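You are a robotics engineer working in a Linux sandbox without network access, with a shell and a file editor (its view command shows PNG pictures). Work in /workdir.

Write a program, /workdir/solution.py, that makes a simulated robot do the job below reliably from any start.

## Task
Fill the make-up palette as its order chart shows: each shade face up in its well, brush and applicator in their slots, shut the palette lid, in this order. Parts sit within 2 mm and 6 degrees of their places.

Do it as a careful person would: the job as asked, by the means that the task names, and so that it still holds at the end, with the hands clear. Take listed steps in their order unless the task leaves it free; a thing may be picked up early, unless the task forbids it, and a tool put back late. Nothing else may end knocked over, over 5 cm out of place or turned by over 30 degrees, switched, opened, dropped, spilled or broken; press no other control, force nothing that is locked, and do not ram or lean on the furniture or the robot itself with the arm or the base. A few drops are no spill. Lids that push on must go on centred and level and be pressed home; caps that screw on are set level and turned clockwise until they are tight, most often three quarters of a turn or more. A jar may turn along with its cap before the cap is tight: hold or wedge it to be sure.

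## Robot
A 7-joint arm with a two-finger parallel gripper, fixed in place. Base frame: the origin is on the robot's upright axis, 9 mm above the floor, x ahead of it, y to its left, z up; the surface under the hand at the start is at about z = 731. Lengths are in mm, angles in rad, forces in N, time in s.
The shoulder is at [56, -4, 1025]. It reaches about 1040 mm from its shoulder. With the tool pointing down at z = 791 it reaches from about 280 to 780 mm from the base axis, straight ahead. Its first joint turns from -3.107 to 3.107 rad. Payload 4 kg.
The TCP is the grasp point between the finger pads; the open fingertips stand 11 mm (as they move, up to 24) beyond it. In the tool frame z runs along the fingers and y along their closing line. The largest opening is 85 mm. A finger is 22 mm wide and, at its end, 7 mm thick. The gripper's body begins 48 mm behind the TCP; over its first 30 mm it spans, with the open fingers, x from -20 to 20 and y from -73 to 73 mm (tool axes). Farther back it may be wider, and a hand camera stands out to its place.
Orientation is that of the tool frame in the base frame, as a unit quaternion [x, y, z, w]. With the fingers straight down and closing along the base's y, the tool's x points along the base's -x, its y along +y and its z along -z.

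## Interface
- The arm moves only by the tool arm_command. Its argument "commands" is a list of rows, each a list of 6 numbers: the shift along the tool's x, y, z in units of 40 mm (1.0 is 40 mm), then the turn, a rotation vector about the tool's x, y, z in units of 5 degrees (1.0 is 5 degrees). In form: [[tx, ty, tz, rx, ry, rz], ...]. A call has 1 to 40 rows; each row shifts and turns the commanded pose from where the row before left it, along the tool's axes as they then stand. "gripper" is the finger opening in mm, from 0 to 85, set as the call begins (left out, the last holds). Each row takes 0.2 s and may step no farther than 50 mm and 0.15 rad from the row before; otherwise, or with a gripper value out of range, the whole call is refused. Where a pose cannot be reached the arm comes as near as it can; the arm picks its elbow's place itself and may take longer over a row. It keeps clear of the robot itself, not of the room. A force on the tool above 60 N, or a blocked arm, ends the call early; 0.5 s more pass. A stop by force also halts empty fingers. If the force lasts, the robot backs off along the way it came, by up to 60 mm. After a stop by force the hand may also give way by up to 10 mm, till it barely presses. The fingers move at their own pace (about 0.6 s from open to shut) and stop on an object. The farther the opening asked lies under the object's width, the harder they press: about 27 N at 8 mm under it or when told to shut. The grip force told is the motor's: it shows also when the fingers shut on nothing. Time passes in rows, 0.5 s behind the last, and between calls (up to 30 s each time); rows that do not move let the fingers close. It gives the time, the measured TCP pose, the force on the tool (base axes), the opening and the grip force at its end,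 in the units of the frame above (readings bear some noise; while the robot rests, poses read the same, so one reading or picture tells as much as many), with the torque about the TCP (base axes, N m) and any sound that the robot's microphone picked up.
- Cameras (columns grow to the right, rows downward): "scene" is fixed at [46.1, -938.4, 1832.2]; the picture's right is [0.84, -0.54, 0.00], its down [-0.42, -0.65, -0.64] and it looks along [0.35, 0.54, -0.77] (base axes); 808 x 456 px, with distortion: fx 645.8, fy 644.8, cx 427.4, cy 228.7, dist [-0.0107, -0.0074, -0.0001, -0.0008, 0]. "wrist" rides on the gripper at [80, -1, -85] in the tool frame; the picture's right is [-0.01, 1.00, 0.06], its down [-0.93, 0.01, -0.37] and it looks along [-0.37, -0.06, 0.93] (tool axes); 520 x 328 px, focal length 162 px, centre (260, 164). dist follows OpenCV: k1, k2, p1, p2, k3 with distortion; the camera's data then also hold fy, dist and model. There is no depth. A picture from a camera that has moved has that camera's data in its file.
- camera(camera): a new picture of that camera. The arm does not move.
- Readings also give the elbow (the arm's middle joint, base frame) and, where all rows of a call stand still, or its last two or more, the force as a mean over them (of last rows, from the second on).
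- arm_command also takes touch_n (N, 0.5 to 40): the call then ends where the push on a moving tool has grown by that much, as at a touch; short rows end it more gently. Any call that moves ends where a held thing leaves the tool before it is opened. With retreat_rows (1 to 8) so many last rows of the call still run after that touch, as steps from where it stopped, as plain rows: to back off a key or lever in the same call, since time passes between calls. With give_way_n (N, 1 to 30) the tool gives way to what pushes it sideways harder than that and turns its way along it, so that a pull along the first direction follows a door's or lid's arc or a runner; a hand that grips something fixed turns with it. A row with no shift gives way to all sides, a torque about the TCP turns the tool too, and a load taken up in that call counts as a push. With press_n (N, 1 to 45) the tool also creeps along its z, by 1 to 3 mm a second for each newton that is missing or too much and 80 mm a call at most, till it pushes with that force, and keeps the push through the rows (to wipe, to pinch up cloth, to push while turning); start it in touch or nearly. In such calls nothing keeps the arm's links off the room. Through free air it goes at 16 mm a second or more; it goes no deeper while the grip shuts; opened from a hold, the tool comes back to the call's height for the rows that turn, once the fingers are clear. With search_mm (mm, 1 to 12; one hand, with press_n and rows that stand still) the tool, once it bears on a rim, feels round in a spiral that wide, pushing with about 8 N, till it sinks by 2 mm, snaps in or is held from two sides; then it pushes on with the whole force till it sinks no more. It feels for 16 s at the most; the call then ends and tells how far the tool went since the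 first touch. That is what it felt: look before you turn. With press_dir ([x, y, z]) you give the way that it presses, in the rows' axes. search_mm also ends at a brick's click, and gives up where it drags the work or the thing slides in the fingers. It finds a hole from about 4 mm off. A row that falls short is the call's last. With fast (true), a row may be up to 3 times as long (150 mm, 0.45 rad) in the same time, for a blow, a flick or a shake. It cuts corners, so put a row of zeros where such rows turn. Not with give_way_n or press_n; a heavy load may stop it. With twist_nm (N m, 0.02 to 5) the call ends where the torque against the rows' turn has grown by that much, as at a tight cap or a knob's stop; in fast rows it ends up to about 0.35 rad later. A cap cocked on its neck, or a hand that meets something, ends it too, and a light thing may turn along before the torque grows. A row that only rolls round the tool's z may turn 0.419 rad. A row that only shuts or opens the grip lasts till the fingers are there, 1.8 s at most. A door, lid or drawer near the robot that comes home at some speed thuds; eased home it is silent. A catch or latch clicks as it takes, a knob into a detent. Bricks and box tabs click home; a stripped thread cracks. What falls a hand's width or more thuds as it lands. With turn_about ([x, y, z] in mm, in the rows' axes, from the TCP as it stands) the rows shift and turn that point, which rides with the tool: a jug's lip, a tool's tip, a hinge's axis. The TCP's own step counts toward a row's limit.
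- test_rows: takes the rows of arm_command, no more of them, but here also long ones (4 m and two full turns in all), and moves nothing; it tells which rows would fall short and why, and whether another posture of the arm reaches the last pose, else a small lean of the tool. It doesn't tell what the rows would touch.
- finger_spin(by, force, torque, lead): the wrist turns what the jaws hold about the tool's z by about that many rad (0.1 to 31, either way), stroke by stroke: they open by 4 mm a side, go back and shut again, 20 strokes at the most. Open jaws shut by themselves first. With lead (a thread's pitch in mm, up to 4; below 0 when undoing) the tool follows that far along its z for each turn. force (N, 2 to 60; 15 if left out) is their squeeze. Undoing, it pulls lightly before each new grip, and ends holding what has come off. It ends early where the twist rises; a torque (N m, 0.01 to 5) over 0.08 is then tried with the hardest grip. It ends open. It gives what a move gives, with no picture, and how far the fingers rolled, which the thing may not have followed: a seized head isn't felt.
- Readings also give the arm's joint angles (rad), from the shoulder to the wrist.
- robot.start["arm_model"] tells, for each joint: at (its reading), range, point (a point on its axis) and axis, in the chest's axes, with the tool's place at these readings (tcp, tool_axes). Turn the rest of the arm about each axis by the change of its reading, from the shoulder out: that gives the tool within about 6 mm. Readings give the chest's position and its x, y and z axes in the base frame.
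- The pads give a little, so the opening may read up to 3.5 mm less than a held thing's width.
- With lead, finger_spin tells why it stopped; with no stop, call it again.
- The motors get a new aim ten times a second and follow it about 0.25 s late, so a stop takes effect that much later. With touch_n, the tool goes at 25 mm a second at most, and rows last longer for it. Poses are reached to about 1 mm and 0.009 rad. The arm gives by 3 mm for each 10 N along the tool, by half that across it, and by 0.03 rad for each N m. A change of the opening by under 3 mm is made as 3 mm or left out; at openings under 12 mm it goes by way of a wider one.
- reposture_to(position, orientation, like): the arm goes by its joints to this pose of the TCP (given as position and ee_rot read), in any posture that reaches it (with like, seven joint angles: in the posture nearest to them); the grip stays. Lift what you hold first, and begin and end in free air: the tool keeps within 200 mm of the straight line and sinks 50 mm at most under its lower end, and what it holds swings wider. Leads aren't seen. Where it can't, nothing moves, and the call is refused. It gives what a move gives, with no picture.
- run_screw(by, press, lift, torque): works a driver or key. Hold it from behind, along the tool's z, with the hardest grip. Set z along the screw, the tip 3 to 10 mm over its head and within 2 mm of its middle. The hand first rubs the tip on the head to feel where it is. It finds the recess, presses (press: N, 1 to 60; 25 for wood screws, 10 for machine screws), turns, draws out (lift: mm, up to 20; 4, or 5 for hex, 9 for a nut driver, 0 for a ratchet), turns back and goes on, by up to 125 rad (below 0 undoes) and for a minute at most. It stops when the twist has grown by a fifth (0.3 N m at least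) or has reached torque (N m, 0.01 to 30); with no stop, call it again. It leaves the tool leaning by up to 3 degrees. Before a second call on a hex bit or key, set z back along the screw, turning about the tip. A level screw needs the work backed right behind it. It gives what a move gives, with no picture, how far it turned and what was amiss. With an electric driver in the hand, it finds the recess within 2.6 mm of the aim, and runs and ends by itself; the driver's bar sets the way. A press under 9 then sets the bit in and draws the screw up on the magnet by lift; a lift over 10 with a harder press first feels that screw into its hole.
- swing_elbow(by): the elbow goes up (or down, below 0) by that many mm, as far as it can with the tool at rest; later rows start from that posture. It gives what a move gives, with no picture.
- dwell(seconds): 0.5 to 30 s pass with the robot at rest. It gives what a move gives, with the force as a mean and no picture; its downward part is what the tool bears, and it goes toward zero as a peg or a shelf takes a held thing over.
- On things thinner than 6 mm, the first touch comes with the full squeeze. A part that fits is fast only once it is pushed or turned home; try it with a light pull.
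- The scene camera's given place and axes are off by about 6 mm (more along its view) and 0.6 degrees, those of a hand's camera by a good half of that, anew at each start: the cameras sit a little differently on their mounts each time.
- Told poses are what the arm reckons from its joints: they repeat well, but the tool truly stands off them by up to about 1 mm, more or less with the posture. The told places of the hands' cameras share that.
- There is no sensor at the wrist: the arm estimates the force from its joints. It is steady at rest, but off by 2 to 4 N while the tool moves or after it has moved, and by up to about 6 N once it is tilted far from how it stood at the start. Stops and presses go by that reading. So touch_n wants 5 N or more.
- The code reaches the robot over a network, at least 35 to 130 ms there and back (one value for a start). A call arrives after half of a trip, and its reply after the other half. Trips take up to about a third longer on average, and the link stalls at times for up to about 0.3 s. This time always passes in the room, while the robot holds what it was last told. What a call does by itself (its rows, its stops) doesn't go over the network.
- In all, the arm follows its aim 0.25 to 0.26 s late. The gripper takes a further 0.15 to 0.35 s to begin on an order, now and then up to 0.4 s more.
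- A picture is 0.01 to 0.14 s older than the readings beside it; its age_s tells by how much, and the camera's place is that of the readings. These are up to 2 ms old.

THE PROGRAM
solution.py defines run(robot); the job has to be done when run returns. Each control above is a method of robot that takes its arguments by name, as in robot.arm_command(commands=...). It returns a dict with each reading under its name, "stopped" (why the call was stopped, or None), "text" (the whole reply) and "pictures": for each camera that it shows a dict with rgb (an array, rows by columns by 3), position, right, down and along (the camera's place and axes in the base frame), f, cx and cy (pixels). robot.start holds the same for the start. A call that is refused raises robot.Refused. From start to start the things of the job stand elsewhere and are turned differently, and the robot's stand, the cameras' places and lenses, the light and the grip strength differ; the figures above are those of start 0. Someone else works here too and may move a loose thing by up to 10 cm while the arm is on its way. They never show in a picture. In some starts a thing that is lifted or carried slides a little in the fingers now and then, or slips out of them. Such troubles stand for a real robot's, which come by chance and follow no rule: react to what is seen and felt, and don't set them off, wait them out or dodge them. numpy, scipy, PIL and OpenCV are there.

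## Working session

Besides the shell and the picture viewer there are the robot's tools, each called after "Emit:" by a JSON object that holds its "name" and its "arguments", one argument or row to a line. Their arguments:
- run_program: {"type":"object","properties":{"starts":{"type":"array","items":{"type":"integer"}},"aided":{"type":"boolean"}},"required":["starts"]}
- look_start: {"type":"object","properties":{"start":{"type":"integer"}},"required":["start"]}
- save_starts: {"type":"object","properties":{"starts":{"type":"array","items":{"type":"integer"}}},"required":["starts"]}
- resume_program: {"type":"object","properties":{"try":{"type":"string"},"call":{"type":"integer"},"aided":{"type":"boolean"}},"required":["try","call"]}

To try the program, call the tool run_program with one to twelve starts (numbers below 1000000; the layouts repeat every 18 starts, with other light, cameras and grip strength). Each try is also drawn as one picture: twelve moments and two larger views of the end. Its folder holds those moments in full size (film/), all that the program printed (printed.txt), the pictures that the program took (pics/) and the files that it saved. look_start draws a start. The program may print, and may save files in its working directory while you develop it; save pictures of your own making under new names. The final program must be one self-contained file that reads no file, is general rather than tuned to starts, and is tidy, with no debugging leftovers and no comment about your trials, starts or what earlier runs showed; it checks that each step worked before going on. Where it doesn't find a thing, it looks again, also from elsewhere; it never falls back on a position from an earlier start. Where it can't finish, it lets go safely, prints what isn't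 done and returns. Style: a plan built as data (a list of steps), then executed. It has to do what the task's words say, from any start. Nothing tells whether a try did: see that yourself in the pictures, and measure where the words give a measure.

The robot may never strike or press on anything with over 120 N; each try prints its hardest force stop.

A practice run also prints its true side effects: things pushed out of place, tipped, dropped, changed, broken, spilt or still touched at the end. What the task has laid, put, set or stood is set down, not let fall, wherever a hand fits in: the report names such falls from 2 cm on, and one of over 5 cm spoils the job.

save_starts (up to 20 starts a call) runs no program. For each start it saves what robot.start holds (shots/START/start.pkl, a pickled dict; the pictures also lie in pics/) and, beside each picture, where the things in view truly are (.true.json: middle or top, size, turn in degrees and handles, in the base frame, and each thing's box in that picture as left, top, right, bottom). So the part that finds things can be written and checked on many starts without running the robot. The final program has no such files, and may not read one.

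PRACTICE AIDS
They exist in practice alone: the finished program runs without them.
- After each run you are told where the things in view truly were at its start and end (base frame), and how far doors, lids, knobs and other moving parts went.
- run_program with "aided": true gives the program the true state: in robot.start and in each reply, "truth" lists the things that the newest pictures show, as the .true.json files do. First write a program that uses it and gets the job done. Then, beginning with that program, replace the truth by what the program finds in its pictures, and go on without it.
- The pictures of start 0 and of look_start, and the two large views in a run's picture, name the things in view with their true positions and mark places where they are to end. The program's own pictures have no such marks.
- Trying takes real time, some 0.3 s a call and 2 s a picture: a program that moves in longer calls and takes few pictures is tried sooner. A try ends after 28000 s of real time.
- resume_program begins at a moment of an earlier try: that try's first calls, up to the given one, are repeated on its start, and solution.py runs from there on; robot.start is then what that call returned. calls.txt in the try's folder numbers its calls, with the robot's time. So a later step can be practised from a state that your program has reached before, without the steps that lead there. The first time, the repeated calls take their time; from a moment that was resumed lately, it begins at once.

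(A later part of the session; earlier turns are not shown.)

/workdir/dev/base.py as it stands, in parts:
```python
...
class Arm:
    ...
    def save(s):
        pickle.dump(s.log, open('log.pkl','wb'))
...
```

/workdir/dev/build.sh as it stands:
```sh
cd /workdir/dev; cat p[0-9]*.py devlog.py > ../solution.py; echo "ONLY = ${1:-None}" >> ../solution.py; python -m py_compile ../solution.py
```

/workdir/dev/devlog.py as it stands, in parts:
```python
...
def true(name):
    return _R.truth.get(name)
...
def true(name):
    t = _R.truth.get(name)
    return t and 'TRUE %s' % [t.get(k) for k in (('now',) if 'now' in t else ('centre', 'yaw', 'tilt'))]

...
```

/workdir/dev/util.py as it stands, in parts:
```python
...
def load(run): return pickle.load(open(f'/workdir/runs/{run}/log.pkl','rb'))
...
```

```bash
cd /workdir && ls runs/024_start216/ && ls runs/024_start216/pics | tail -24 | tr '\n' ' '; python - <<'EOF'
import json,glob,re
for d in sorted(glob.glob('/workdir/shots/*'), key=lambda s:(int(s.split('/')[-1])%18,int(s.split('/')[-1]))):
    out={}
    for f in glob.glob(d+'/**/*.true.json',recursive=True):
        j=json.load(open(f))
        L=j if isinstance(j,list) else j.get('things',j)
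        for t in L:
            if 'applic' in t['name'] or 'brush' in t['name']: out[t['name'][:3]]=(t.get('yaw'),t.get('tilt'))
    n=int(d.split('/')[-1]); print(n,n%18,out, end=' | ')
EOF
```

```text
calls.txt
film
film.png
pics
printed.txt
solution.py
389_wrist.json 389_wrist.png 396_wrist.json 396_wrist.png 413_wrist.json 413_wrist.png 424_wrist.json 424_wrist.png 431_wrist.json 431_wrist.png 433_wrist.json 433_wrist.png 440_wrist.json 440_wrist.png 442_wrist.json 442_wrist.png 453_wrist.json 453_wrist.png 455_wrist.json 455_wrist.png 463_wrist.json 463_wrist.png 465_wrist.json 465_wrist.png 0 0 {'eye': (-75.0, 0), 'spo': (87.0, 180)} | 18 0 {'eye': (-75.0, 0), 'spo': (-93.0, 90)} | 108 0 {'eye': (-75.0, 0), 'spo': (-92.0, 90)} | 1 1 {'eye': (-118.0, 0), 'spo': (-103.0, 0)} | 19 1 {'eye': (-118.0, 0), 'spo': (-103.0, 0)} | 109 1 {'eye': (-118.0, 0), 'spo': (-103.0, 0)} | 2 2 {'eye': (-67.0, 0), 'spo': (-79.0, 0)} | 20 2 {'eye': (-67.0, 0), 'spo': (-79.0, 0)} | 110 2 {'eye': (-67.0, 0), 'spo': (-79.0, 0)} | 3 3 {'eye': (-84.0, 0), 'spo': (-126.0, 0)} | 21 3 {'eye': (-84.0, 0), 'spo': (-126.0, 0)} | 111 3 {'eye': (-84.0, 0), 'spo': (-126.0, 0)} | 4 4 {'eye': (-36.0, 0), 'spo': (-73.0, 0)} | 112 4 {'eye': (-36.0, 0), 'spo': (-73.0, 0)} | 5 5 {'eye': (-69.0, 0), 'spo': (-83.0, 0)} | 113 5 {'eye': (-69.0, 0), 'spo': (-83.0, 0)} | 6 6 {'eye': (-78.0, 0), 'spo': (-94.0, 0)} | 114 6 {'eye': (-78.0, 0), 'spo': (-94.0, 0)} | 7 7 {'eye': (-131.0, 0), 'spo': (-60.0, 0)} | 115 7 {'eye': (-131.0, 0), 'spo': (-60.0, 0)} | 8 8 {'eye': (-87.0, 90), 'spo': (-76.0, 0)} | 26 8 {'eye': (-88.0, 90), 'spo': (-76.0, 0)} | 116 8 {'eye': (-129.0, 90), 'spo': (-76.0, 0)} | 50012 8 {'eye': (-107.0, 90), 'spo': (-76.0, 0)} | 9 9 {'eye': (-53.0, 0), 'spo': (-89.0, 0)} | 117 9 {'eye': (-53.0, 0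), 'spo': (-89.0, 0)} | 10 10 {'eye': (-88.0, 0), 'spo': (-88.0, 0)} | 100 10 {'eye': (-88.0, 0), 'spo': (-88.0, 0)} | 118 10 {'eye': (-88.0, 0), 'spo': (-88.0, 0)} | 1000 10 {'eye': (-88.0, 0), 'spo': (-88.0, 0)} | 11 11 {'eye': (-70.0, 0), 'spo': (-63.0, 0)} | 101 11 {'eye': (-70.0, 0), 'spo': (-63.0, 0)} | 119 11 {'eye': (-70.0, 0), 'spo': (-63.0, 0)} | 1001 11 {'eye': (-70.0, 0), 'spo': (-63.0, 0)} | 12 12 {'eye': (-98.0, 0), 'spo': (-92.0, 23)} | 30 12 {'eye': (-98.0, 0), 'spo': (-92.0, 23)} | 102 12 {'eye': (-98.0, 0), 'spo': (-92.0, 23)} | 13 13 {'eye': (-49.0, 21), 'spo': (-81.0, 0)} | 31 13 {'eye': (-49.0, 21), 'spo': (-81.0, 0)} | 103 13 {'eye': (-49.0, 21), 'spo': (-81.0, 0)} | 14 14 {'eye': (-87.0, 0), 'spo': (-101.0, 0)} | 104 14 {'eye': (-87.0, 0), 'spo': (-101.0, 0)} | 15 15 {'eye': (-87.0, 0), 'spo': (-86.0, 0)} | 105 15 {'eye': (-87.0, 0), 'spo': (-86.0, 0)} | 777777 15 {'eye': (-87.0, 0), 'spo': (-86.0, 0)} | 16 16 {'eye': (-125.0, 0), 'spo': (-74.0, 0)} | 106 16 {'eye': (-125.0, 0), 'spo': (-74.0, 0)} | 17 17 {'eye': (-69.0, 0), 'spo': (-68.0, 0)} | 107 17 {'eye': (-69.0, 0), 'spo': (-68.0, 0)} | 
```

```bash
cd /workdir && python - <<'EOF'
from PIL import Image
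import glob
rows=[]
for s in (216,217,224):
    fs=sorted(glob.glob(f'runs/024_start{s}/pics/*_wrist.png'))
    rows.append([Image.open(f).convert('RGB') for f in fs[-8:-6]])
W,H=520,328
im=Image.new('RGB',(W*2*3//2,H*3*3//2))
for i,r in enumerate(rows):
    for j,p in enumerate(r):
        im.paste(p.resize((W*3//2,H*3//2),Image.LANCZOS),(j*W*3//2,i*H*3//2))
im.save('/tmp/cmp1.png')
EOF
```

```text
(no output)
```

View /tmp/cmp1.png

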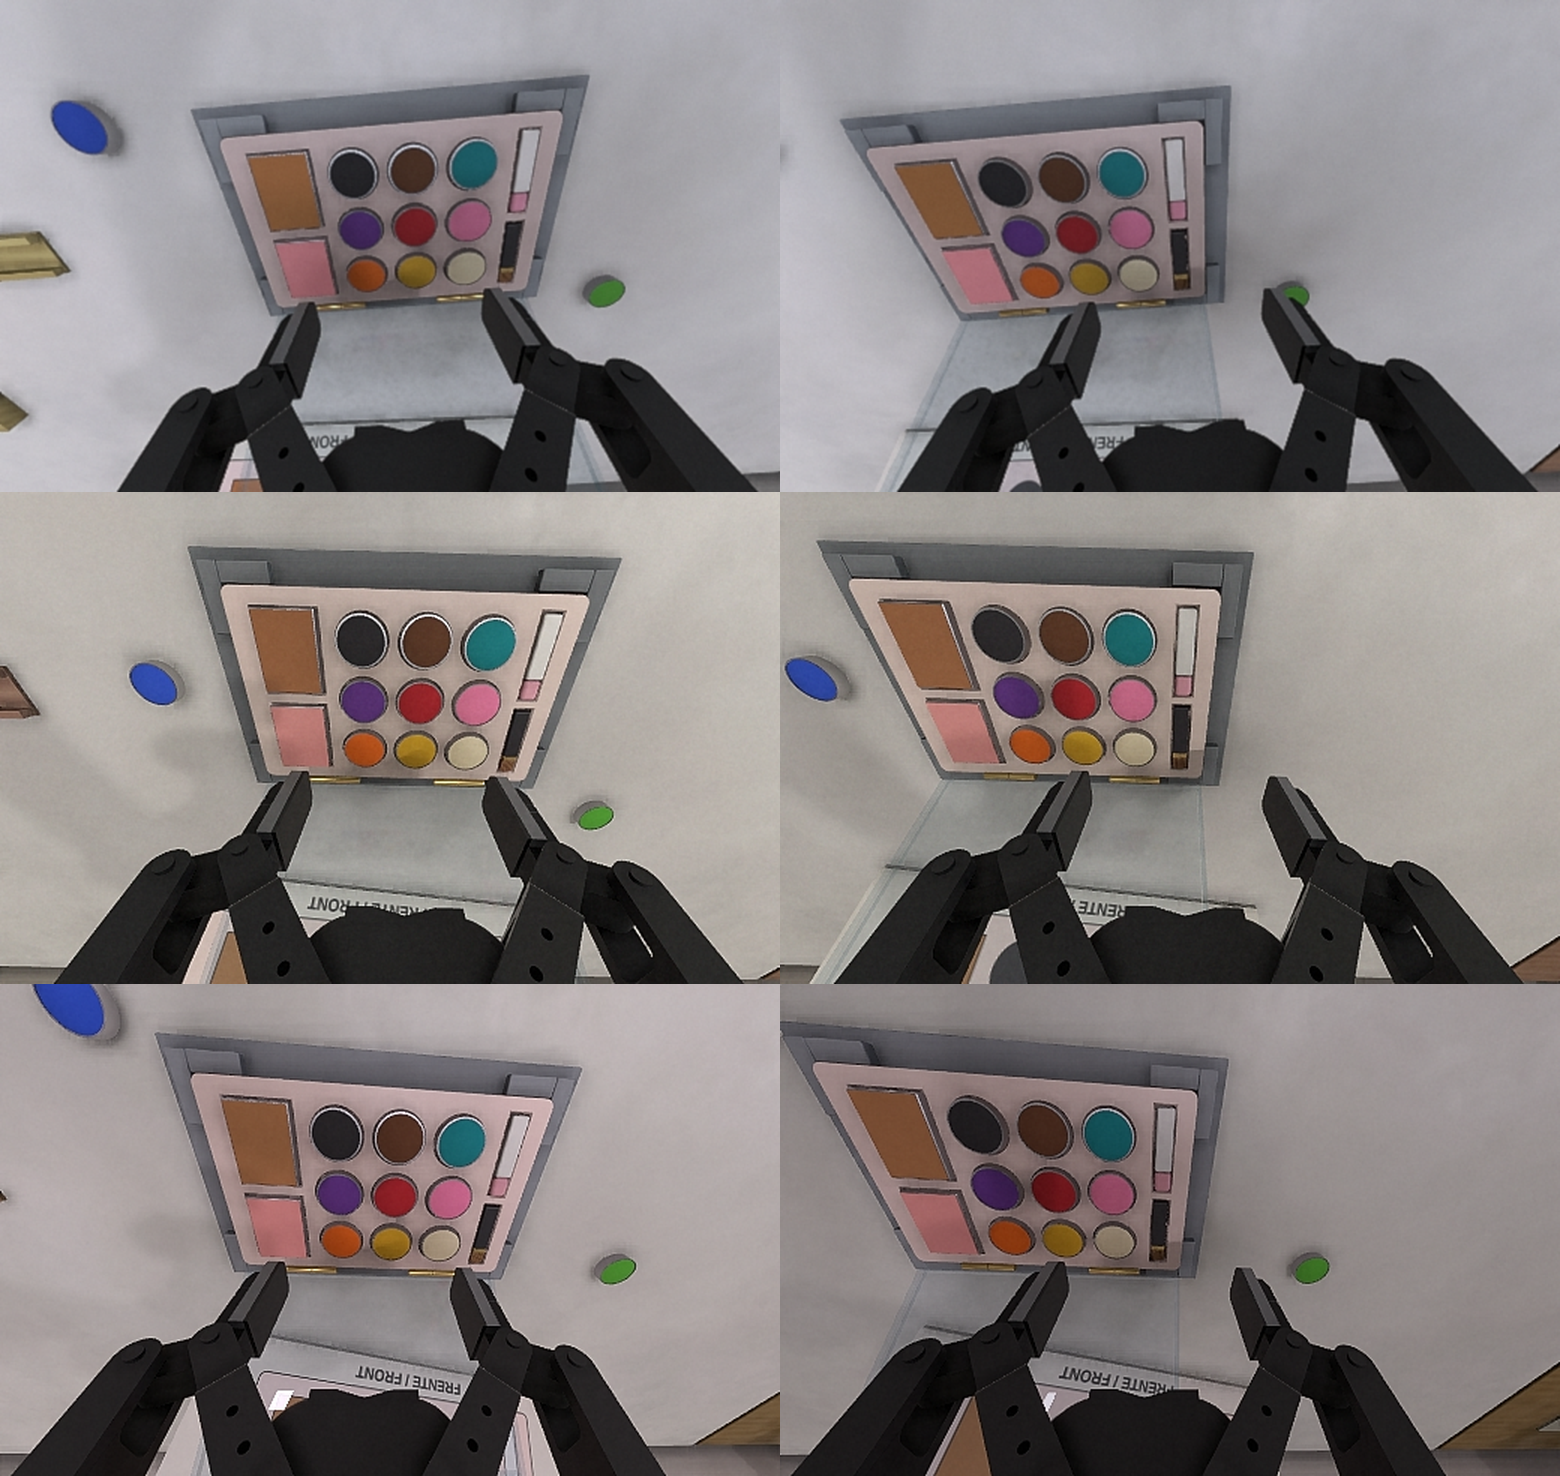

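```bash
cd /workdir && head -c 600 runs/024_start217/calls.txt; echo; grep -n "" runs/024_start217/calls.txt | sed -n 170,300p | cut -c1-130 | awk 'NR%1==0' | head -70
```

```text
1 15.6 s reposture_to
2 16.7 s arm_command
3 16.8 s camera
4 19.9 s arm_command
5 20.0 s camera
6 22.1 s arm_command
7 22.2 s camera
8 24.6 s arm_command
9 24.7 s camera
10 27.0 s arm_command
11 27.1 s camera
12 29.6 s arm_command
13 29.7 s camera
14 31.9 s arm_command
15 31.9 s camera
16 37.8 s arm_command
17 37.9 s camera
18 40.3 s arm_command
19 40.4 s camera
20 45.3 s arm_command
21 45.4 s camera
22 48.5 s arm_command
23 48.6 s camera
24 50.2 s arm_command
25 50.2 s camera
26 52.3 s arm_command
27 52.4 s camera
28 54.4 s arm_command
29 54.5 s camera
30 59.0 s arm_command
31 61.2 s arm_comm
170:170 257.9 s reposture_to
171:171 259.2 s arm_command
172:172 260.6 s arm_command
173:173 264.3 s arm_command
174:174 265.3 s arm_command
175:175 266.6 s arm_command
176:176 267.4 s arm_command
177:177 268.8 s arm_command
178:178 273.1 s arm_command
179:179 273.1 s camera
180:180 274.4 s arm_command
181:181 276.5 s arm_command
182:182 277.7 s arm_command
183:183 278.9 s arm_command
184:184 280.2 s arm_command
185:185 281.6 s arm_command
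186:186 283.1 s arm_command
187:187 283.2 s camera
188:188 284.6 s arm_command
189:189 284.6 s camera
190:190 286.0 s arm_command
191:191 288.9 s arm_command
192:192 290.3 s arm_command
193:193 290.4 s camera
194:194 291.4 s reposture_to
195:195 293.8 s arm_command
196:196 298.4 s arm_command
197:197 298.4 s camera
198:198 299.6 s arm_command
199:199 299.7 s camera
200:200 300.9 s arm_command
201:201 303.9 s arm_command
202:202 309.4 s arm_command
203:203 311.4 s arm_command
204:204 312.3 s arm_command
205:205 312.4 s camera
206:206 313.6 s arm_command
207:207 313.6 s camera
208:208 318.4 s arm_command
209:209 320.0 s arm_command
210:210 320.1 s camera
211:211 321.0 s reposture_to
212:212 322.3 s arm_command
213:213 323.1 s arm_command
214:214 325.6 s arm_command
215:215 329.4 s arm_command
216:216 330.4 s arm_command
217:217 331.6 s arm_command
218:218 332.4 s arm_command
219:219 333.7 s arm_command
220:220 341.1 s arm_command
221:221 344.6 s arm_command
222:222 345.8 s arm_command
223:223 347.4 s arm_command
224:224 348.8 s arm_command
225:225 353.6 s arm_command
226:226 353.6 s camera
227:227 354.8 s arm_command
228:228 354.8 s camera
229:229 356.1 s arm_command
230:230 359.0 s arm_command
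231:231 364.0 s arm_command
232:232 366.0 s arm_command
233:233 367.0 s arm_command
234:234 367.0 s camera
235:235 368.2 s arm_command
236:236 368.3 s camera
237:237 372.7 s arm_command
238:238 373.9 s arm_command
239:239 373.9 s camera
```

Emit:
{"name": "run_program", "arguments": {
  "starts": [225,226,227,228,229,230,231,232,233]
}}

```text
start 225: the program ran to its end; ended at 741 s after 518 calls; force stops 0; side effects: none; picture: runs/025_start225/film.png
truly, at the start (base frame, mm): cream eyeshadow middle [444.0, 313.0, 738.0], turned -168.0 degrees; gold eyeshadow middle [479.0, 390.0, 738.0], turned -93.0 degrees; orange eyeshadow middle [837.0, 288.0, 738.0], turned 5.0 degrees; pink eyeshadow middle [757.0, -34.0, 738.0], turned 110.0 degrees; red eyeshadow middle [409.0, -68.0, 738.0], turned -150.0 degrees; purple eyeshadow middle [466.0, 208.0, 738.0], turned -2.0 degrees; teal eyeshadow middle [452.0, 121.0, 738.0], turned 144.0 degrees; brown eyeshadow middle [727.0, -333.0, 738.0], turned -155.0 degrees; black eyeshadow middle [594.0, -146.0, 738.0], turned 74.0 degrees; pink blusher middle [460.0, -9.0, 738.0], turned 27.0 degrees; brown bronzer middle [575.0, 298.0, 738.0], turned -29.0 degrees; eye brush middle [691.0, -154.0, 736.0], turned -53.0 degrees; sponge applicator middle [540.0, -169.0, 736.0], turned -89.0 degrees; palette lid middle [706.0, 44.0, 803.0], turned to 121.1 degrees (shut 0.0, open 125.0); grey swab cup middle [489.0, -496.0, 756.0], turned -150.0 degrees; blue eyeshadow middle [522.0, -120.0, 738.0], turned -65.0 degrees
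truly, at the end (base frame, mm): cream eyeshadow middle [639.0, 97.0, 749.0], turned 174.0 degrees; gold eyeshadow middle [638.0, 60.0, 749.0], turned -110.0 degrees; orange eyeshadow middle [636.0, 23.0, 749.0], turned -6.0 degrees; pink eyeshadow middle [602.0, 98.0, 749.0], turned 80.0 degrees; red eyeshadow middle [601.0, 61.0, 749.0], turned -153.0 degrees; purple eyeshadow middle [599.0, 25.0, 749.0], turned -20.0 degrees; teal eyeshadow middle [565.0, 100.0, 749.0], turned 141.0 degrees; brown eyeshadow middle [564.0, 63.0, 749.0], turned -101.0 degrees; black eyeshadow middle [562.0, 26.0, 749.0], turned 86.0 degrees; pink blusher middle [626.0, -20.0, 749.0], turned 88.0 degrees; brown bronzer middle [569.0, -18.0, 749.0], turned -93.0 degrees; eye brush middle [633.0, 130.0, 748.0], turned -92.0 degrees; sponge applicator middle [574.0, 132.0, 748.0], turned -92.0 degrees; palette lid middle [599.0, 49.0, 756.0], turned to -0.0 degrees (shut 0.0, open 125.0); palette case middle [600.0, 49.0, 743.0], turned -92.0 degrees; blue eyeshadow middle [522.0, -120.0, 738.0], turned -65.0 degrees
truly, parts that move: palette lid turns from 0 (shut) to 125 (open) degrees: 121.1 at the start, -0 to 125 on the way, -0 at the end
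Setback in step 'fill the hinge-side oblong well': stopped in row 9: the held thing left the tool; the commanded pose is now the measured one
The palette is filled and shut.

start 226: the program ran to its end; ended at 691 s after 472 calls; force stops 0; side effects: none; picture: runs/025_start226/film.png
truly, at the start (base frame, mm): cream eyeshadow middle [617.0, -345.0, 748.0], turned -109.0 degrees; gold eyeshadow middle [700.0, 155.0, 748.0], turned -12.0 degrees; orange eyeshadow middle [627.0, -223.0, 748.0], turned 82.0 degrees; pink eyeshadow middle [595.0, -406.0, 748.0], turned -140.0 degrees; red eyeshadow middle [713.0, 357.0, 748.0], turned 50.0 degrees; purple eyeshadow middle [405.0, 76.0, 748.0], turned -107.0 degrees; teal eyeshadow middle [787.0, 118.0, 748.0], turned 71.0 degrees; brown eyeshadow middle [429.0, -117.0, 748.0], turned -123.0 degrees; black eyeshadow middle [689.0, 238.0, 748.0], turned -79.0 degrees; pink blusher middle [532.0, -278.0, 748.0], turned -114.0 degrees; brown bronzer middle [443.0, 168.0, 748.0], turned -109.0 degrees; eye brush middle [448.0, -201.0, 747.0], turned -88.0 degrees; sponge applicator middle [684.0, -261.0, 747.0], turned -88.0 degrees; palette lid middle [675.0, -43.0, 811.0], turned to 125.0 degrees (shut 0.0, open 125.0); palette case middle [564.0, -43.0, 754.0], turned -90.0 degrees; blue eyeshadow middle [551.0, -192.0, 748.0], turned -89.0 degrees
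truly, at the end (base frame, mm): cream eyeshadow middle [602.0, 7.0, 759.0], turned -94.0 degrees; gold eyeshadow middle [602.0, -31.0, 759.0], turned -69.0 degrees; orange eyeshadow middle [602.0, -69.0, 759.0], turned 99.0 degrees; pink eyeshadow middle [564.0, 7.0, 759.0], turned -110.0 degrees; red eyeshadow middle [564.0, -31.0, 759.0], turned 40.0 degrees; purple eyeshadow middle [564.0, -69.0, 759.0], turned -117.0 degrees; teal eyeshadow middle [526.0, 6.0, 759.0], turned 133.0 degrees; brown eyeshadow middle [527.0, -31.0, 759.0], turned -107.0 degrees; black eyeshadow middle [527.0, -69.0, 759.0], turned -46.0 degrees; pink blusher middle [593.0, -113.0, 759.0], turned -90.0 degrees; brown bronzer middle [535.0, -113.0, 759.0], turned -90.0 degrees; eye brush middle [594.0, 39.0, 758.0], turned -90.0 degrees; sponge applicator middle [535.0, 40.0, 758.0], turned -89.0 degrees; palette lid middle [563.0, -44.0, 766.0], turned to -0.0 degrees (shut 0.0, open 125.0); palette case middle [565.0, -44.0, 754.0], turned -90.0 degrees; blue eyeshadow middle [551.0, -192.0, 748.0], turned -89.0 degrees
truly, parts that move: palette lid turns from 0 (shut) to 125 (open) degrees: 125 at the start, -0 to 125 on the way, -0 at the end
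Setback in step 'fill the front right round well': stopped in row 10: the held thing left the tool; the commanded pose is now the measured one
Setback in step 'fill the hinge-side centre round well': stopped in row 7: the held thing left the tool; the commanded pose is now the measured one
The palette is filled and shut.

start 227: the program ran to its end; ended at 682 s after 457 calls; force stops 0; side effects: none; picture: runs/025_start227/film.png
truly, at the start (base frame, mm): cream eyeshadow middle [345.0, -89.0, 746.0], turned -35.0 degrees; gold eyeshadow middle [433.0, -172.0, 746.0], turned 38.0 degrees; orange eyeshadow middle [423.0, -102.0, 746.0], turned -139.0 degrees; pink eyeshadow middle [445.0, 178.0, 746.0], turned -44.0 degrees; red eyeshadow middle [372.0, 277.0, 746.0], turned 22.0 degrees; purple eyeshadow middle [777.0, -197.0, 746.0], turned 33.0 degrees; teal eyeshadow middle [466.0, 110.0, 746.0], turned -2.0 degrees; brown eyeshadow middle [598.0, 388.0, 746.0], turned 143.0 degrees; black eyeshadow middle [591.0, 290.0, 746.0], turned 67.0 degrees; pink blusher middle [748.0, 175.0, 746.0], turned -65.0 degrees; brown bronzer middle [434.0, -40.0, 746.0], turned 37.0 degrees; eye brush middle [547.0, -215.0, 745.0], turned -70.0 degrees; sponge applicator middle [524.0, -164.0, 745.0], turned -63.0 degrees; palette lid middle [678.0, 45.0, 808.0], turned to 118.4 degrees (shut 0.0, open 125.0); green eyeshadow middle [701.0, 237.0, 746.0], turned -131.0 degrees; palette case middle [582.0, 47.0, 751.0], turned -92.0 degrees
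truly, at the end (base frame, mm): cream eyeshadow middle [618.0, 93.0, 756.0], turned -21.0 degrees; gold eyeshadow middle [618.0, 59.0, 756.0], turned 56.0 degrees; orange eyeshadow middle [617.0, 25.0, 756.0], turned -125.0 degrees; pink eyeshadow middle [584.0, 94.0, 756.0], turned -62.0 degrees; red eyeshadow middle [584.0, 60.0, 756.0], turned -2.0 degrees; purple eyeshadow middle [583.0, 26.0, 756.0], turned 34.0 degrees; teal eyeshadow middle [550.0, 95.0, 756.0], turned -5.0 degrees; brown eyeshadow middle [550.0, 61.0, 756.0], turned 125.0 degrees; black eyeshadow middle [548.0, 27.0, 756.0], turned 49.0 degrees; pink blusher middle [608.0, -15.0, 756.0], turned 89.0 degrees; brown bronzer middle [555.0, -14.0, 756.0], turned 88.0 degrees; eye brush middle [612.0, 124.0, 755.0], turned -92.0 degrees; sponge applicator middle [559.0, 125.0, 755.0], turned -92.0 degrees; palette lid middle [582.0, 48.0, 762.0], turned to -0.0 degrees (shut 0.0, open 125.0); palette case middle [583.0, 48.0, 751.0], turned -92.0 degrees; blue eyeshadow middle [501.0, -102.0, 746.0], turned -83.0 degrees
truly, parts that move: palette lid turns from 0 (shut) to 125 (open) degrees: 118.4 at the start, -0 to 119.3 on the way, -0 at the end
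Setback in step 'fill the front right round well': the fingers did not close on the part
The palette is filled and shut.

start 228: the program ran to its end; ended at 682 s after 474 calls; force stops 0; side effects: none; picture: runs/025_start228/film.png
truly, at the start (base frame, mm): cream eyeshadow middle [484.0, -52.0, 739.0], turned -40.0 degrees; gold eyeshadow middle [460.0, 381.0, 739.0], turned -96.0 degrees; orange eyeshadow middle [660.0, 394.0, 739.0], turned 79.0 degrees; pink eyeshadow middle [440.0, 318.0, 739.0], turned -121.0 degrees; red eyeshadow middle [405.0, 476.0, 739.0], turned -8.0 degrees; purple eyeshadow middle [386.0, -41.0, 739.0], turned -51.0 degrees; teal eyeshadow middle [549.0, 568.0, 739.0], turned -128.0 degrees; brown eyeshadow middle [335.0, -110.0, 739.0], turned 26.0 degrees; black eyeshadow middle [642.0, 331.0, 739.0], turned -94.0 degrees; pink blusher middle [775.0, 45.0, 739.0], turned -40.0 degrees; brown bronzer middle [695.0, 469.0, 739.0], turned -118.0 degrees; eye brush middle [606.0, 1.0, 738.0], turned -98.0 degrees; sponge applicator middle [574.0, -133.0, 747.0], turned -92.0 degrees; palette lid middle [651.0, 201.0, 800.0], turned to 125.0 degrees (shut 0.0, open 125.0); blue eyeshadow middle [512.0, 11.0, 739.0], turned -80.0 degrees; palette case middle [543.0, 199.0, 744.0], turned -89.0 degrees
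truly, at the end (base frame, mm): cream eyeshadow middle [578.0, 248.0, 750.0], turned -40.0 degrees; gold eyeshadow middle [578.0, 211.0, 750.0], turned -113.0 degrees; orange eyeshadow middle [579.0, 175.0, 750.0], turned 64.0 degrees; pink eyeshadow middle [541.0, 247.0, 750.0], turned -118.0 degrees; red eyeshadow middle [542.0, 211.0, 750.0], turned -26.0 degrees; purple eyeshadow middle [543.0, 174.0, 750.0], turned -50.0 degrees; teal eyeshadow middle [505.0, 247.0, 750.0], turned -132.0 degrees; brown eyeshadow middle [506.0, 210.0, 750.0], turned 44.0 degrees; black eyeshadow middle [506.0, 173.0, 750.0], turned -6.0 degrees; pink blusher middle [571.0, 132.0, 750.0], turned -89.0 degrees; brown bronzer middle [515.0, 131.0, 750.0], turned -89.0 degrees; eye brush middle [569.0, 279.0, 749.0], turned -89.0 degrees; sponge applicator middle [512.0, 278.0, 749.0], turned -89.0 degrees; palette lid middle [541.0, 198.0, 756.0], turned to -0.0 degrees (shut 0.0, open 125.0); palette case middle [542.0, 198.0, 744.0], turned -89.0 degrees; blue eyeshadow middle [512.0, 11.0, 739.0], turned -80.0 degrees
truly, parts that move: palette lid turns from 0 (shut) to 125 (open) degrees: 125 at the start, -0 to 125 on the way, -0 at the end
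Setback in step 'fill the front left round well': the fingers did not close on the part
The palette is filled and shut.

start 229: the program ran to its end; ended at 700 s after 480 calls; force stops 0; side effects: none; picture: runs/025_start229/film.png
truly, at the start (base frame, mm): cream eyeshadow middle [496.0, 149.0, 737.0], turned 148.0 degrees; gold eyeshadow middle [588.0, 480.0, 737.0], turned 22.0 degrees; orange eyeshadow middle [801.0, -33.0, 737.0], turned 20.0 degrees; pink eyeshadow middle [729.0, -43.0, 737.0], turned -13.0 degrees; red eyeshadow middle [419.0, 250.0, 737.0], turned -38.0 degrees; purple eyeshadow middle [621.0, -29.0, 737.0], turned -59.0 degrees; teal eyeshadow middle [728.0, 429.0, 737.0], turned 125.0 degrees; brown eyeshadow middle [502.0, 225.0, 737.0], turned 72.0 degrees; black eyeshadow middle [599.0, 368.0, 737.0], turned 171.0 degrees; pink blusher middle [405.0, 81.0, 737.0], turned 66.0 degrees; brown bronzer middle [608.0, 534.0, 737.0], turned -111.0 degrees; eye brush middle [656.0, -107.0, 743.0], turned -49.0 degrees; sponge applicator middle [636.0, -196.0, 736.0], turned -81.0 degrees; palette lid middle [697.0, 173.0, 803.0], turned to 112.2 degrees (shut 0.0, open 125.0)
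truly, at the end (base frame, mm): cream eyeshadow middle [637.0, 215.0, 747.0], turned 138.0 degrees; gold eyeshadow middle [639.0, 181.0, 747.0], turned -6.0 degrees; orange eyeshadow middle [642.0, 147.0, 747.0], turned 23.0 degrees; pink eyeshadow middle [602.0, 213.0, 747.0], turned -7.0 degrees; red eyeshadow middle [605.0, 179.0, 747.0], turned -45.0 degrees; purple eyeshadow middle [607.0, 144.0, 747.0], turned -54.0 degrees; teal eyeshadow middle [568.0, 210.0, 747.0], turned 137.0 degrees; brown eyeshadow middle [570.0, 176.0, 747.0], turned 63.0 degrees; black eyeshadow middle [573.0, 142.0, 747.0], turned 170.0 degrees; pink blusher middle [637.0, 105.0, 747.0], turned 94.0 degrees; brown bronzer middle [583.0, 102.0, 747.0], turned -86.0 degrees; eye brush middle [628.0, 245.0, 746.0], turned -86.0 degrees; sponge applicator middle [573.0, 242.0, 746.0], turned -86.0 degrees; palette lid middle [605.0, 167.0, 754.0], turned to -0.0 degrees (shut 0.0, open 125.0); palette case middle [606.0, 167.0, 742.0], turned -86.0 degrees; blue eyeshadow middle [530.0, 10.0, 737.0], turned -139.0 degrees
truly, parts that move: palette lid turns from 0 (shut) to 125 (open) degrees: 112.2 at the start, -0 to 113.5 on the way, -0 at the end
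The palette is filled and shut.

start 230: the program ran to its end; ended at 698 s after 466 calls; force stops 0; side effects: none; picture: runs/025_start230/film.png
truly, at the start (base frame, mm): cream eyeshadow middle [838.0, -215.0, 749.0], turned -26.0 degrees; gold eyeshadow middle [722.0, -110.0, 749.0], turned -167.0 degrees; orange eyeshadow middle [721.0, 121.0, 749.0], turned -115.0 degrees; pink eyeshadow middle [686.0, 292.0, 749.0], turned 35.0 degrees; red eyeshadow middle [506.0, 240.0, 749.0], turned 67.0 degrees; purple eyeshadow middle [562.0, -166.0, 749.0], turned 113.0 degrees; teal eyeshadow middle [456.0, -60.0, 749.0], turned 3.0 degrees; brown eyeshadow middle [489.0, 319.0, 749.0], turned -111.0 degrees; black eyeshadow middle [655.0, -141.0, 749.0], turned -53.0 degrees; pink blusher middle [684.0, 395.0, 749.0], turned -173.0 degrees; brown bronzer middle [578.0, 378.0, 749.0], turned 117.0 degrees; eye brush middle [647.0, -182.0, 748.0], turned -87.0 degrees; sponge applicator middle [735.0, -214.0, 748.0], turned -101.0 degrees; palette lid middle [685.0, 57.0, 813.0], turned to 119.6 degrees (shut 0.0, open 125.0); green eyeshadow middle [634.0, 252.0, 749.0], turned -118.0 degrees; palette case middle [585.0, 48.0, 755.0], turned -85.0 degrees
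truly, at the end (base frame, mm): cream eyeshadow middle [616.0, 99.0, 760.0], turned 6.0 degrees; gold eyeshadow middle [620.0, 64.0, 760.0], turned 138.0 degrees; orange eyeshadow middle [623.0, 28.0, 760.0], turned -161.0 degrees; pink eyeshadow middle [581.0, 96.0, 760.0], turned 12.0 degrees; red eyeshadow middle [585.0, 60.0, 760.0], turned 56.0 degrees; purple eyeshadow middle [588.0, 25.0, 760.0], turned 120.0 degrees; teal eyeshadow middle [546.0, 92.0, 760.0], turned 8.0 degrees; brown eyeshadow middle [549.0, 56.0, 760.0], turned -119.0 degrees; black eyeshadow middle [553.0, 22.0, 760.0], turned -48.0 degrees; pink blusher middle [619.0, -14.0, 760.0], turned -85.0 degrees; brown bronzer middle [564.0, -20.0, 760.0], turned 95.0 degrees; eye brush middle [606.0, 129.0, 759.0], turned -85.0 degrees; sponge applicator middle [551.0, 124.0, 759.0], turned -85.0 degrees; palette lid middle [585.0, 48.0, 767.0], turned to -0.0 degrees (shut 0.0, open 125.0); palette case middle [586.0, 48.0, 755.0], turned -85.0 degrees; blue eyeshadow middle [510.0, -90.0, 749.0], turned -69.0 degrees
truly, parts that move: palette lid turns from 0 (shut) to 125 (open) degrees: 119.6 at the start, -0 to 120.8 on the way, -0 at the end
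The palette is filled and shut.

start 231: the program ran to its end; ended at 688 s after 464 calls; force stops 0; side effects: none; picture: runs/025_start231/film.png
truly, at the start (base frame, mm): cream eyeshadow middle [601.0, 479.0, 737.0], turned -9.0 degrees; gold eyeshadow middle [635.0, 4.0, 737.0], turned 142.0 degrees; orange eyeshadow middle [615.0, 360.0, 737.0], turned 25.0 degrees; pink eyeshadow middle [553.0, -116.0, 737.0], turned -160.0 degrees; red eyeshadow middle [456.0, 183.0, 737.0], turned -15.0 degrees; purple eyeshadow middle [469.0, 332.0, 737.0], turned -65.0 degrees; teal eyeshadow middle [491.0, 485.0, 737.0], turned -134.0 degrees; brown eyeshadow middle [480.0, 94.0, 737.0], turned 86.0 degrees; black eyeshadow middle [563.0, 401.0, 737.0], turned 106.0 degrees; pink blusher middle [516.0, 587.0, 737.0], turned -23.0 degrees; brown bronzer middle [736.0, -91.0, 737.0], turned -101.0 degrees; eye brush middle [605.0, -91.0, 736.0], turned -87.0 degrees; sponge applicator middle [747.0, -208.0, 736.0], turned -86.0 degrees; palette lid middle [711.0, 164.0, 801.0], turned to 118.4 degrees (shut 0.0, open 125.0); blue eyeshadow middle [517.0, 11.0, 737.0], turned -71.0 degrees; palette case middle [613.0, 161.0, 743.0], turned -88.0 degrees
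truly, at the end (base frame, mm): cream eyeshadow middle [646.0, 208.0, 748.0], turned 5.0 degrees; gold eyeshadow middle [647.0, 173.0, 748.0], turned 144.0 degrees; orange eyeshadow middle [648.0, 138.0, 748.0], turned 13.0 degrees; pink eyeshadow middle [611.0, 207.0, 748.0], turned -159.0 degrees; red eyeshadow middle [612.0, 172.0, 748.0], turned -20.0 degrees; purple eyeshadow middle [612.0, 137.0, 748.0], turned -79.0 degrees; teal eyeshadow middle [575.0, 206.0, 748.0], turned -167.0 degrees; brown eyeshadow middle [576.0, 171.0, 748.0], turned 87.0 degrees; black eyeshadow middle [577.0, 136.0, 748.0], turned 96.0 degrees; pink blusher middle [641.0, 96.0, 748.0], turned -88.0 degrees; brown bronzer middle [587.0, 95.0, 748.0], turned -88.0 degrees; eye brush middle [637.0, 239.0, 747.0], turned -88.0 degrees; sponge applicator middle [581.0, 238.0, 747.0], turned -88.0 degrees; palette lid middle [611.0, 160.0, 754.0], turned to -0.0 degrees (shut 0.0, open 125.0); palette case middle [612.0, 160.0, 743.0], turned -88.0 degrees; blue eyeshadow middle [517.0, 11.0, 737.0], turned -71.0 degrees
truly, parts that move: palette lid turns from 0 (shut) to 125 (open) degrees: 118.4 at the start, -0 to 122.8 on the way, -0 at the end
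Setback in step 'fill the front right round well': the fingers did not close on the part
The palette is filled and shut.

start 232: the program ran to its end; ended at 670 s after 445 calls; force stops 0; side effects: none; picture: runs/025_start232/film.png
truly, at the start (base frame, mm): cream eyeshadow middle [532.0, -228.0, 751.0], turned 127.0 degrees; gold eyeshadow middle [524.0, 364.0, 751.0], turned -122.0 degrees; orange eyeshadow middle [420.0, 207.0, 751.0], turned 36.0 degrees; pink eyeshadow middle [717.0, 9.0, 751.0], turned -70.0 degrees; red eyeshadow middle [394.0, -262.0, 751.0], turned -149.0 degrees; purple eyeshadow middle [346.0, 213.0, 751.0], turned -24.0 degrees; teal eyeshadow middle [406.0, 119.0, 751.0], turned 5.0 degrees; brown eyeshadow middle [659.0, 288.0, 751.0], turned -42.0 degrees; black eyeshadow middle [453.0, -87.0, 751.0], turned -157.0 degrees; pink blusher middle [423.0, 7.0, 751.0], turned -156.0 degrees; brown bronzer middle [672.0, -135.0, 751.0], turned 26.0 degrees; eye brush middle [697.0, -216.0, 750.0], turned -125.0 degrees; sponge applicator middle [650.0, -266.0, 750.0], turned -74.0 degrees; palette lid middle [676.0, 99.0, 816.0], turned to 120.2 degrees (shut 0.0, open 125.0)
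truly, at the end (base frame, mm): cream eyeshadow middle [605.0, 143.0, 762.0], turned 145.0 degrees; gold eyeshadow middle [608.0, 106.0, 762.0], turned -133.0 degrees; orange eyeshadow middle [610.0, 70.0, 762.0], turned 16.0 degrees; pink eyeshadow middle [568.0, 141.0, 762.0], turned -120.0 degrees; red eyeshadow middle [571.0, 104.0, 762.0], turned -133.0 degrees; purple eyeshadow middle [574.0, 67.0, 762.0], turned -36.0 degrees; teal eyeshadow middle [532.0, 138.0, 762.0], turned -7.0 degrees; brown eyeshadow middle [535.0, 102.0, 762.0], turned -53.0 degrees; black eyeshadow middle [537.0, 65.0, 762.0], turned -153.0 degrees; pink blusher middle [605.0, 27.0, 762.0], turned -85.0 degrees; brown bronzer middle [548.0, 23.0, 762.0], turned 94.0 degrees; eye brush middle [595.0, 175.0, 761.0], turned -86.0 degrees; sponge applicator middle [537.0, 171.0, 761.0], turned -86.0 degrees; palette lid middle [571.0, 91.0, 769.0], turned to -0.0 degrees (shut 0.0, open 125.0); palette case middle [572.0, 92.0, 757.0], turned -86.0 degrees; blue eyeshadow middle [589.0, -75.0, 751.0], turned -30.0 degrees
truly, parts that move: palette lid turns from 0 (shut) to 125 (open) degrees: 120.2 at the start, -0 to 123.6 on the way, -0 at the end
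The palette is filled and shut.

start 233: the program ran to its end; ended at 836 s after 548 calls; force stops 0; side effects: none; picture: runs/025_start233/film.png
truly, at the start (base frame, mm): cream eyeshadow middle [719.0, 170.0, 746.0], turned 172.0 degrees; gold eyeshadow middle [679.0, -490.0, 746.0], turned -36.0 degrees; orange eyeshadow middle [672.0, 245.0, 746.0], turned 81.0 degrees; pink eyeshadow middle [472.0, -61.0, 746.0], turned 70.0 degrees; red eyeshadow middle [752.0, -190.0, 746.0], turned -175.0 degrees; purple eyeshadow middle [641.0, 37.0, 746.0], turned -7.0 degrees; teal eyeshadow middle [526.0, 42.0, 746.0], turned -160.0 degrees; brown eyeshadow middle [485.0, -153.0, 746.0], turned -122.0 degrees; black eyeshadow middle [665.0, -361.0, 746.0], turned 75.0 degrees; pink blusher middle [828.0, 53.0, 746.0], turned 13.0 degrees; brown bronzer middle [438.0, 121.0, 746.0], turned -118.0 degrees; eye brush middle [712.0, -417.0, 745.0], turned -69.0 degrees; sponge applicator middle [607.0, -353.0, 745.0], turned -68.0 degrees; palette lid middle [698.0, -139.0, 808.0], turned to 113.3 degrees (shut 0.0, open 125.0); palette case middle [612.0, -131.0, 751.0], turned -95.0 degrees; green eyeshadow middle [732.0, 29.0, 746.0], turned -105.0 degrees
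truly, at the end (base frame, mm): cream eyeshadow middle [649.0, -90.0, 755.0], turned 167.0 degrees; gold eyeshadow middle [646.0, -123.0, 755.0], turned -14.0 degrees; orange eyeshadow middle [643.0, -155.0, 755.0], turned 60.0 degrees; pink eyeshadow middle [617.0, -87.0, 755.0], turned 65.0 degrees; red eyeshadow middle [613.0, -120.0, 755.0], turned -134.0 degrees; purple eyeshadow middle [611.0, -152.0, 755.0], turned -14.0 degrees; teal eyeshadow middle [584.0, -84.0, 755.0], turned -165.0 degrees; brown eyeshadow middle [581.0, -117.0, 755.0], turned -110.0 degrees; black eyeshadow middle [578.0, -149.0, 755.0], turned 84.0 degrees; pink blusher middle [632.0, -192.0, 755.0], turned 85.0 degrees; brown bronzer middle [583.0, -188.0, 755.0], turned -95.0 degrees; eye brush middle [645.0, -61.0, 755.0], turned -95.0 degrees; sponge applicator middle [593.0, -56.0, 755.0], turned -95.0 degrees; palette lid middle [612.0, -131.0, 762.0], turned to -0.0 degrees (shut 0.0, open 125.0); palette case middle [613.0, -131.0, 751.0], turned -95.0 degrees; blue eyeshadow middle [606.0, -276.0, 746.0], turned -75.0 degrees
truly, parts that move: palette lid turns from 0 (shut) to 125 (open) degrees: 113.3 at the start, -0 to 113.8 on the way, -0 at the end
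Setback in step 'fill the hinge-side centre round well': the part does not sit in its well
Setback in step 'fill the hinge-side centre round well': a finger came down on something beside the part
The palette is filled and shut.
```

```bash
cd /workdir && cat runs/025_start233/pics/003_wrist.json 2>/dev/null | head -c 600; ls runs/025_start233/pics | grep png | head -5; python - <<'EOF'
import json,glob
for s in ('025_start233',):
    out=[]
    for f in sorted(glob.glob(f'/workdir/runs/{s}/pics/*_wrist.json')):
        j=json.load(open(f)); out.append(f.split('/')[-1][:3]+':'+','.join(str(int(x)) for x in j['position']))
    print(s,' '.join(out[30:]))
EOF
```

```text
000_scene.png
000_wrist.png
005_wrist.png
007_wrist.png
010_wrist.png
025_start233 172:548,-145,904 174:556,-65,904 179:478,33,950 190:498,-79,876 198:547,-144,903 200:555,-64,904 204:627,223,950 215:558,-151,876 223:545,-180,904 225:553,-100,904 229:591,29,950 241:526,-148,877 249:545,-180,904 251:552,-99,904 255:585,-317,963 267:494,-145,876 274:545,-180,905 276:552,-100,904 281:561,-402,967 299:616,-282,962 310:561,-118,877 319:547,-163,904 321:554,-83,904 326:597,-116,950 330:603,-50,950 341:604,-51,950 358:574,32,950 369:561,-119,877 377:548,-162,904 379:555,-83,904 383:662,-169,962 387:692,-97,1009 389:647,-92,1009 396:587,-87,1008 398:543,-84,1008 401:664,-169,963 419:604,-89,1014 421:560,-84,1015 427:702,-98,1003 429:657,-94,1003 433:618,-283,963 443:529,-116,877 450:546,-162,904 452:553,-83,904 457:437,-140,950 467:497,-112,876 474:547,-162,904 476:553,-83,904 478:545,-170,904 480:552,-89,904 488:584,-341,967 507:431,-38,950 518:559,-57,874 526:549,-130,904 528:556,-50,903 536:566,-330,950 546:509,-52,875 554:548,-130,903 557:555,-50,903 564:546,-163,904 566:553,-83,904 579:689,-96,1012 582:644,-92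,1013 589:588,-86,1006 591:544,-83,1007
```

```bash
cd /workdir && cat > dev/sheet.py <<'EOF'
import sys
from PIL import Image, ImageDraw
items=[a.split(':') for a in sys.argv[1:]]
W,H=520,328; n=len(items); C=3
im=Image.new('RGB',(W*C,H*((n+C-1)//C)))
for k,(r,i) in enumerate(items):
    p=Image.open(f'/workdir/runs/{r}/pics/{int(i):03d}_wrist.png').convert('RGB')
    ImageDraw.Draw(p).text((4,4),f'{r} {i}',fill=(255,0,0))
    im.paste(p,(k%C*W,k//C*H))
im.save('/tmp/sheet.png')
EOF
python dev/sheet.py $(for i in 281 299 310 319 321 326 330 341 358; do echo 025_start233:$i; done)
```

```text
(no output)
```

View /tmp/sheet.png

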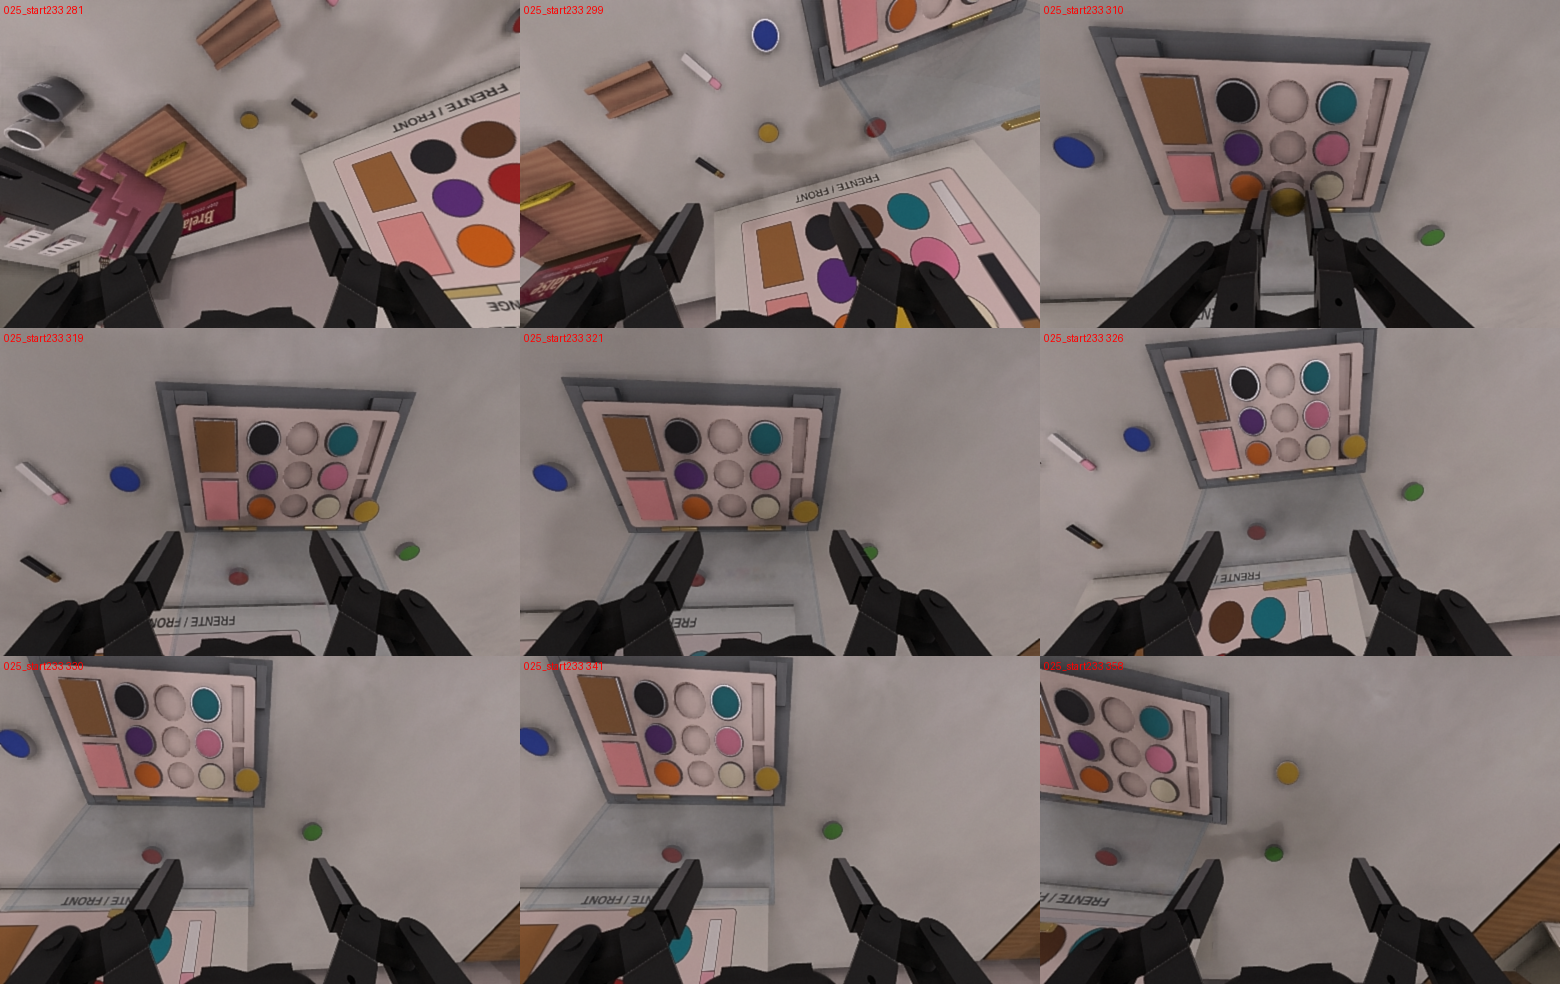

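```bash
cd /workdir && cp solution.py dev/final_v1.py && bash dev/build.sh && cat dev/log.sh
```

```text
#!/bin/bash
# log.sh run [from-pattern] [n]: notes without the call lines
awk -v p="${2:-STEP feel}" '$0~p{f=1} f' /workdir/runs/$1/dev.txt | grep -v '^   #\|^route' | head -${3:-80} | cut -c1-220
```

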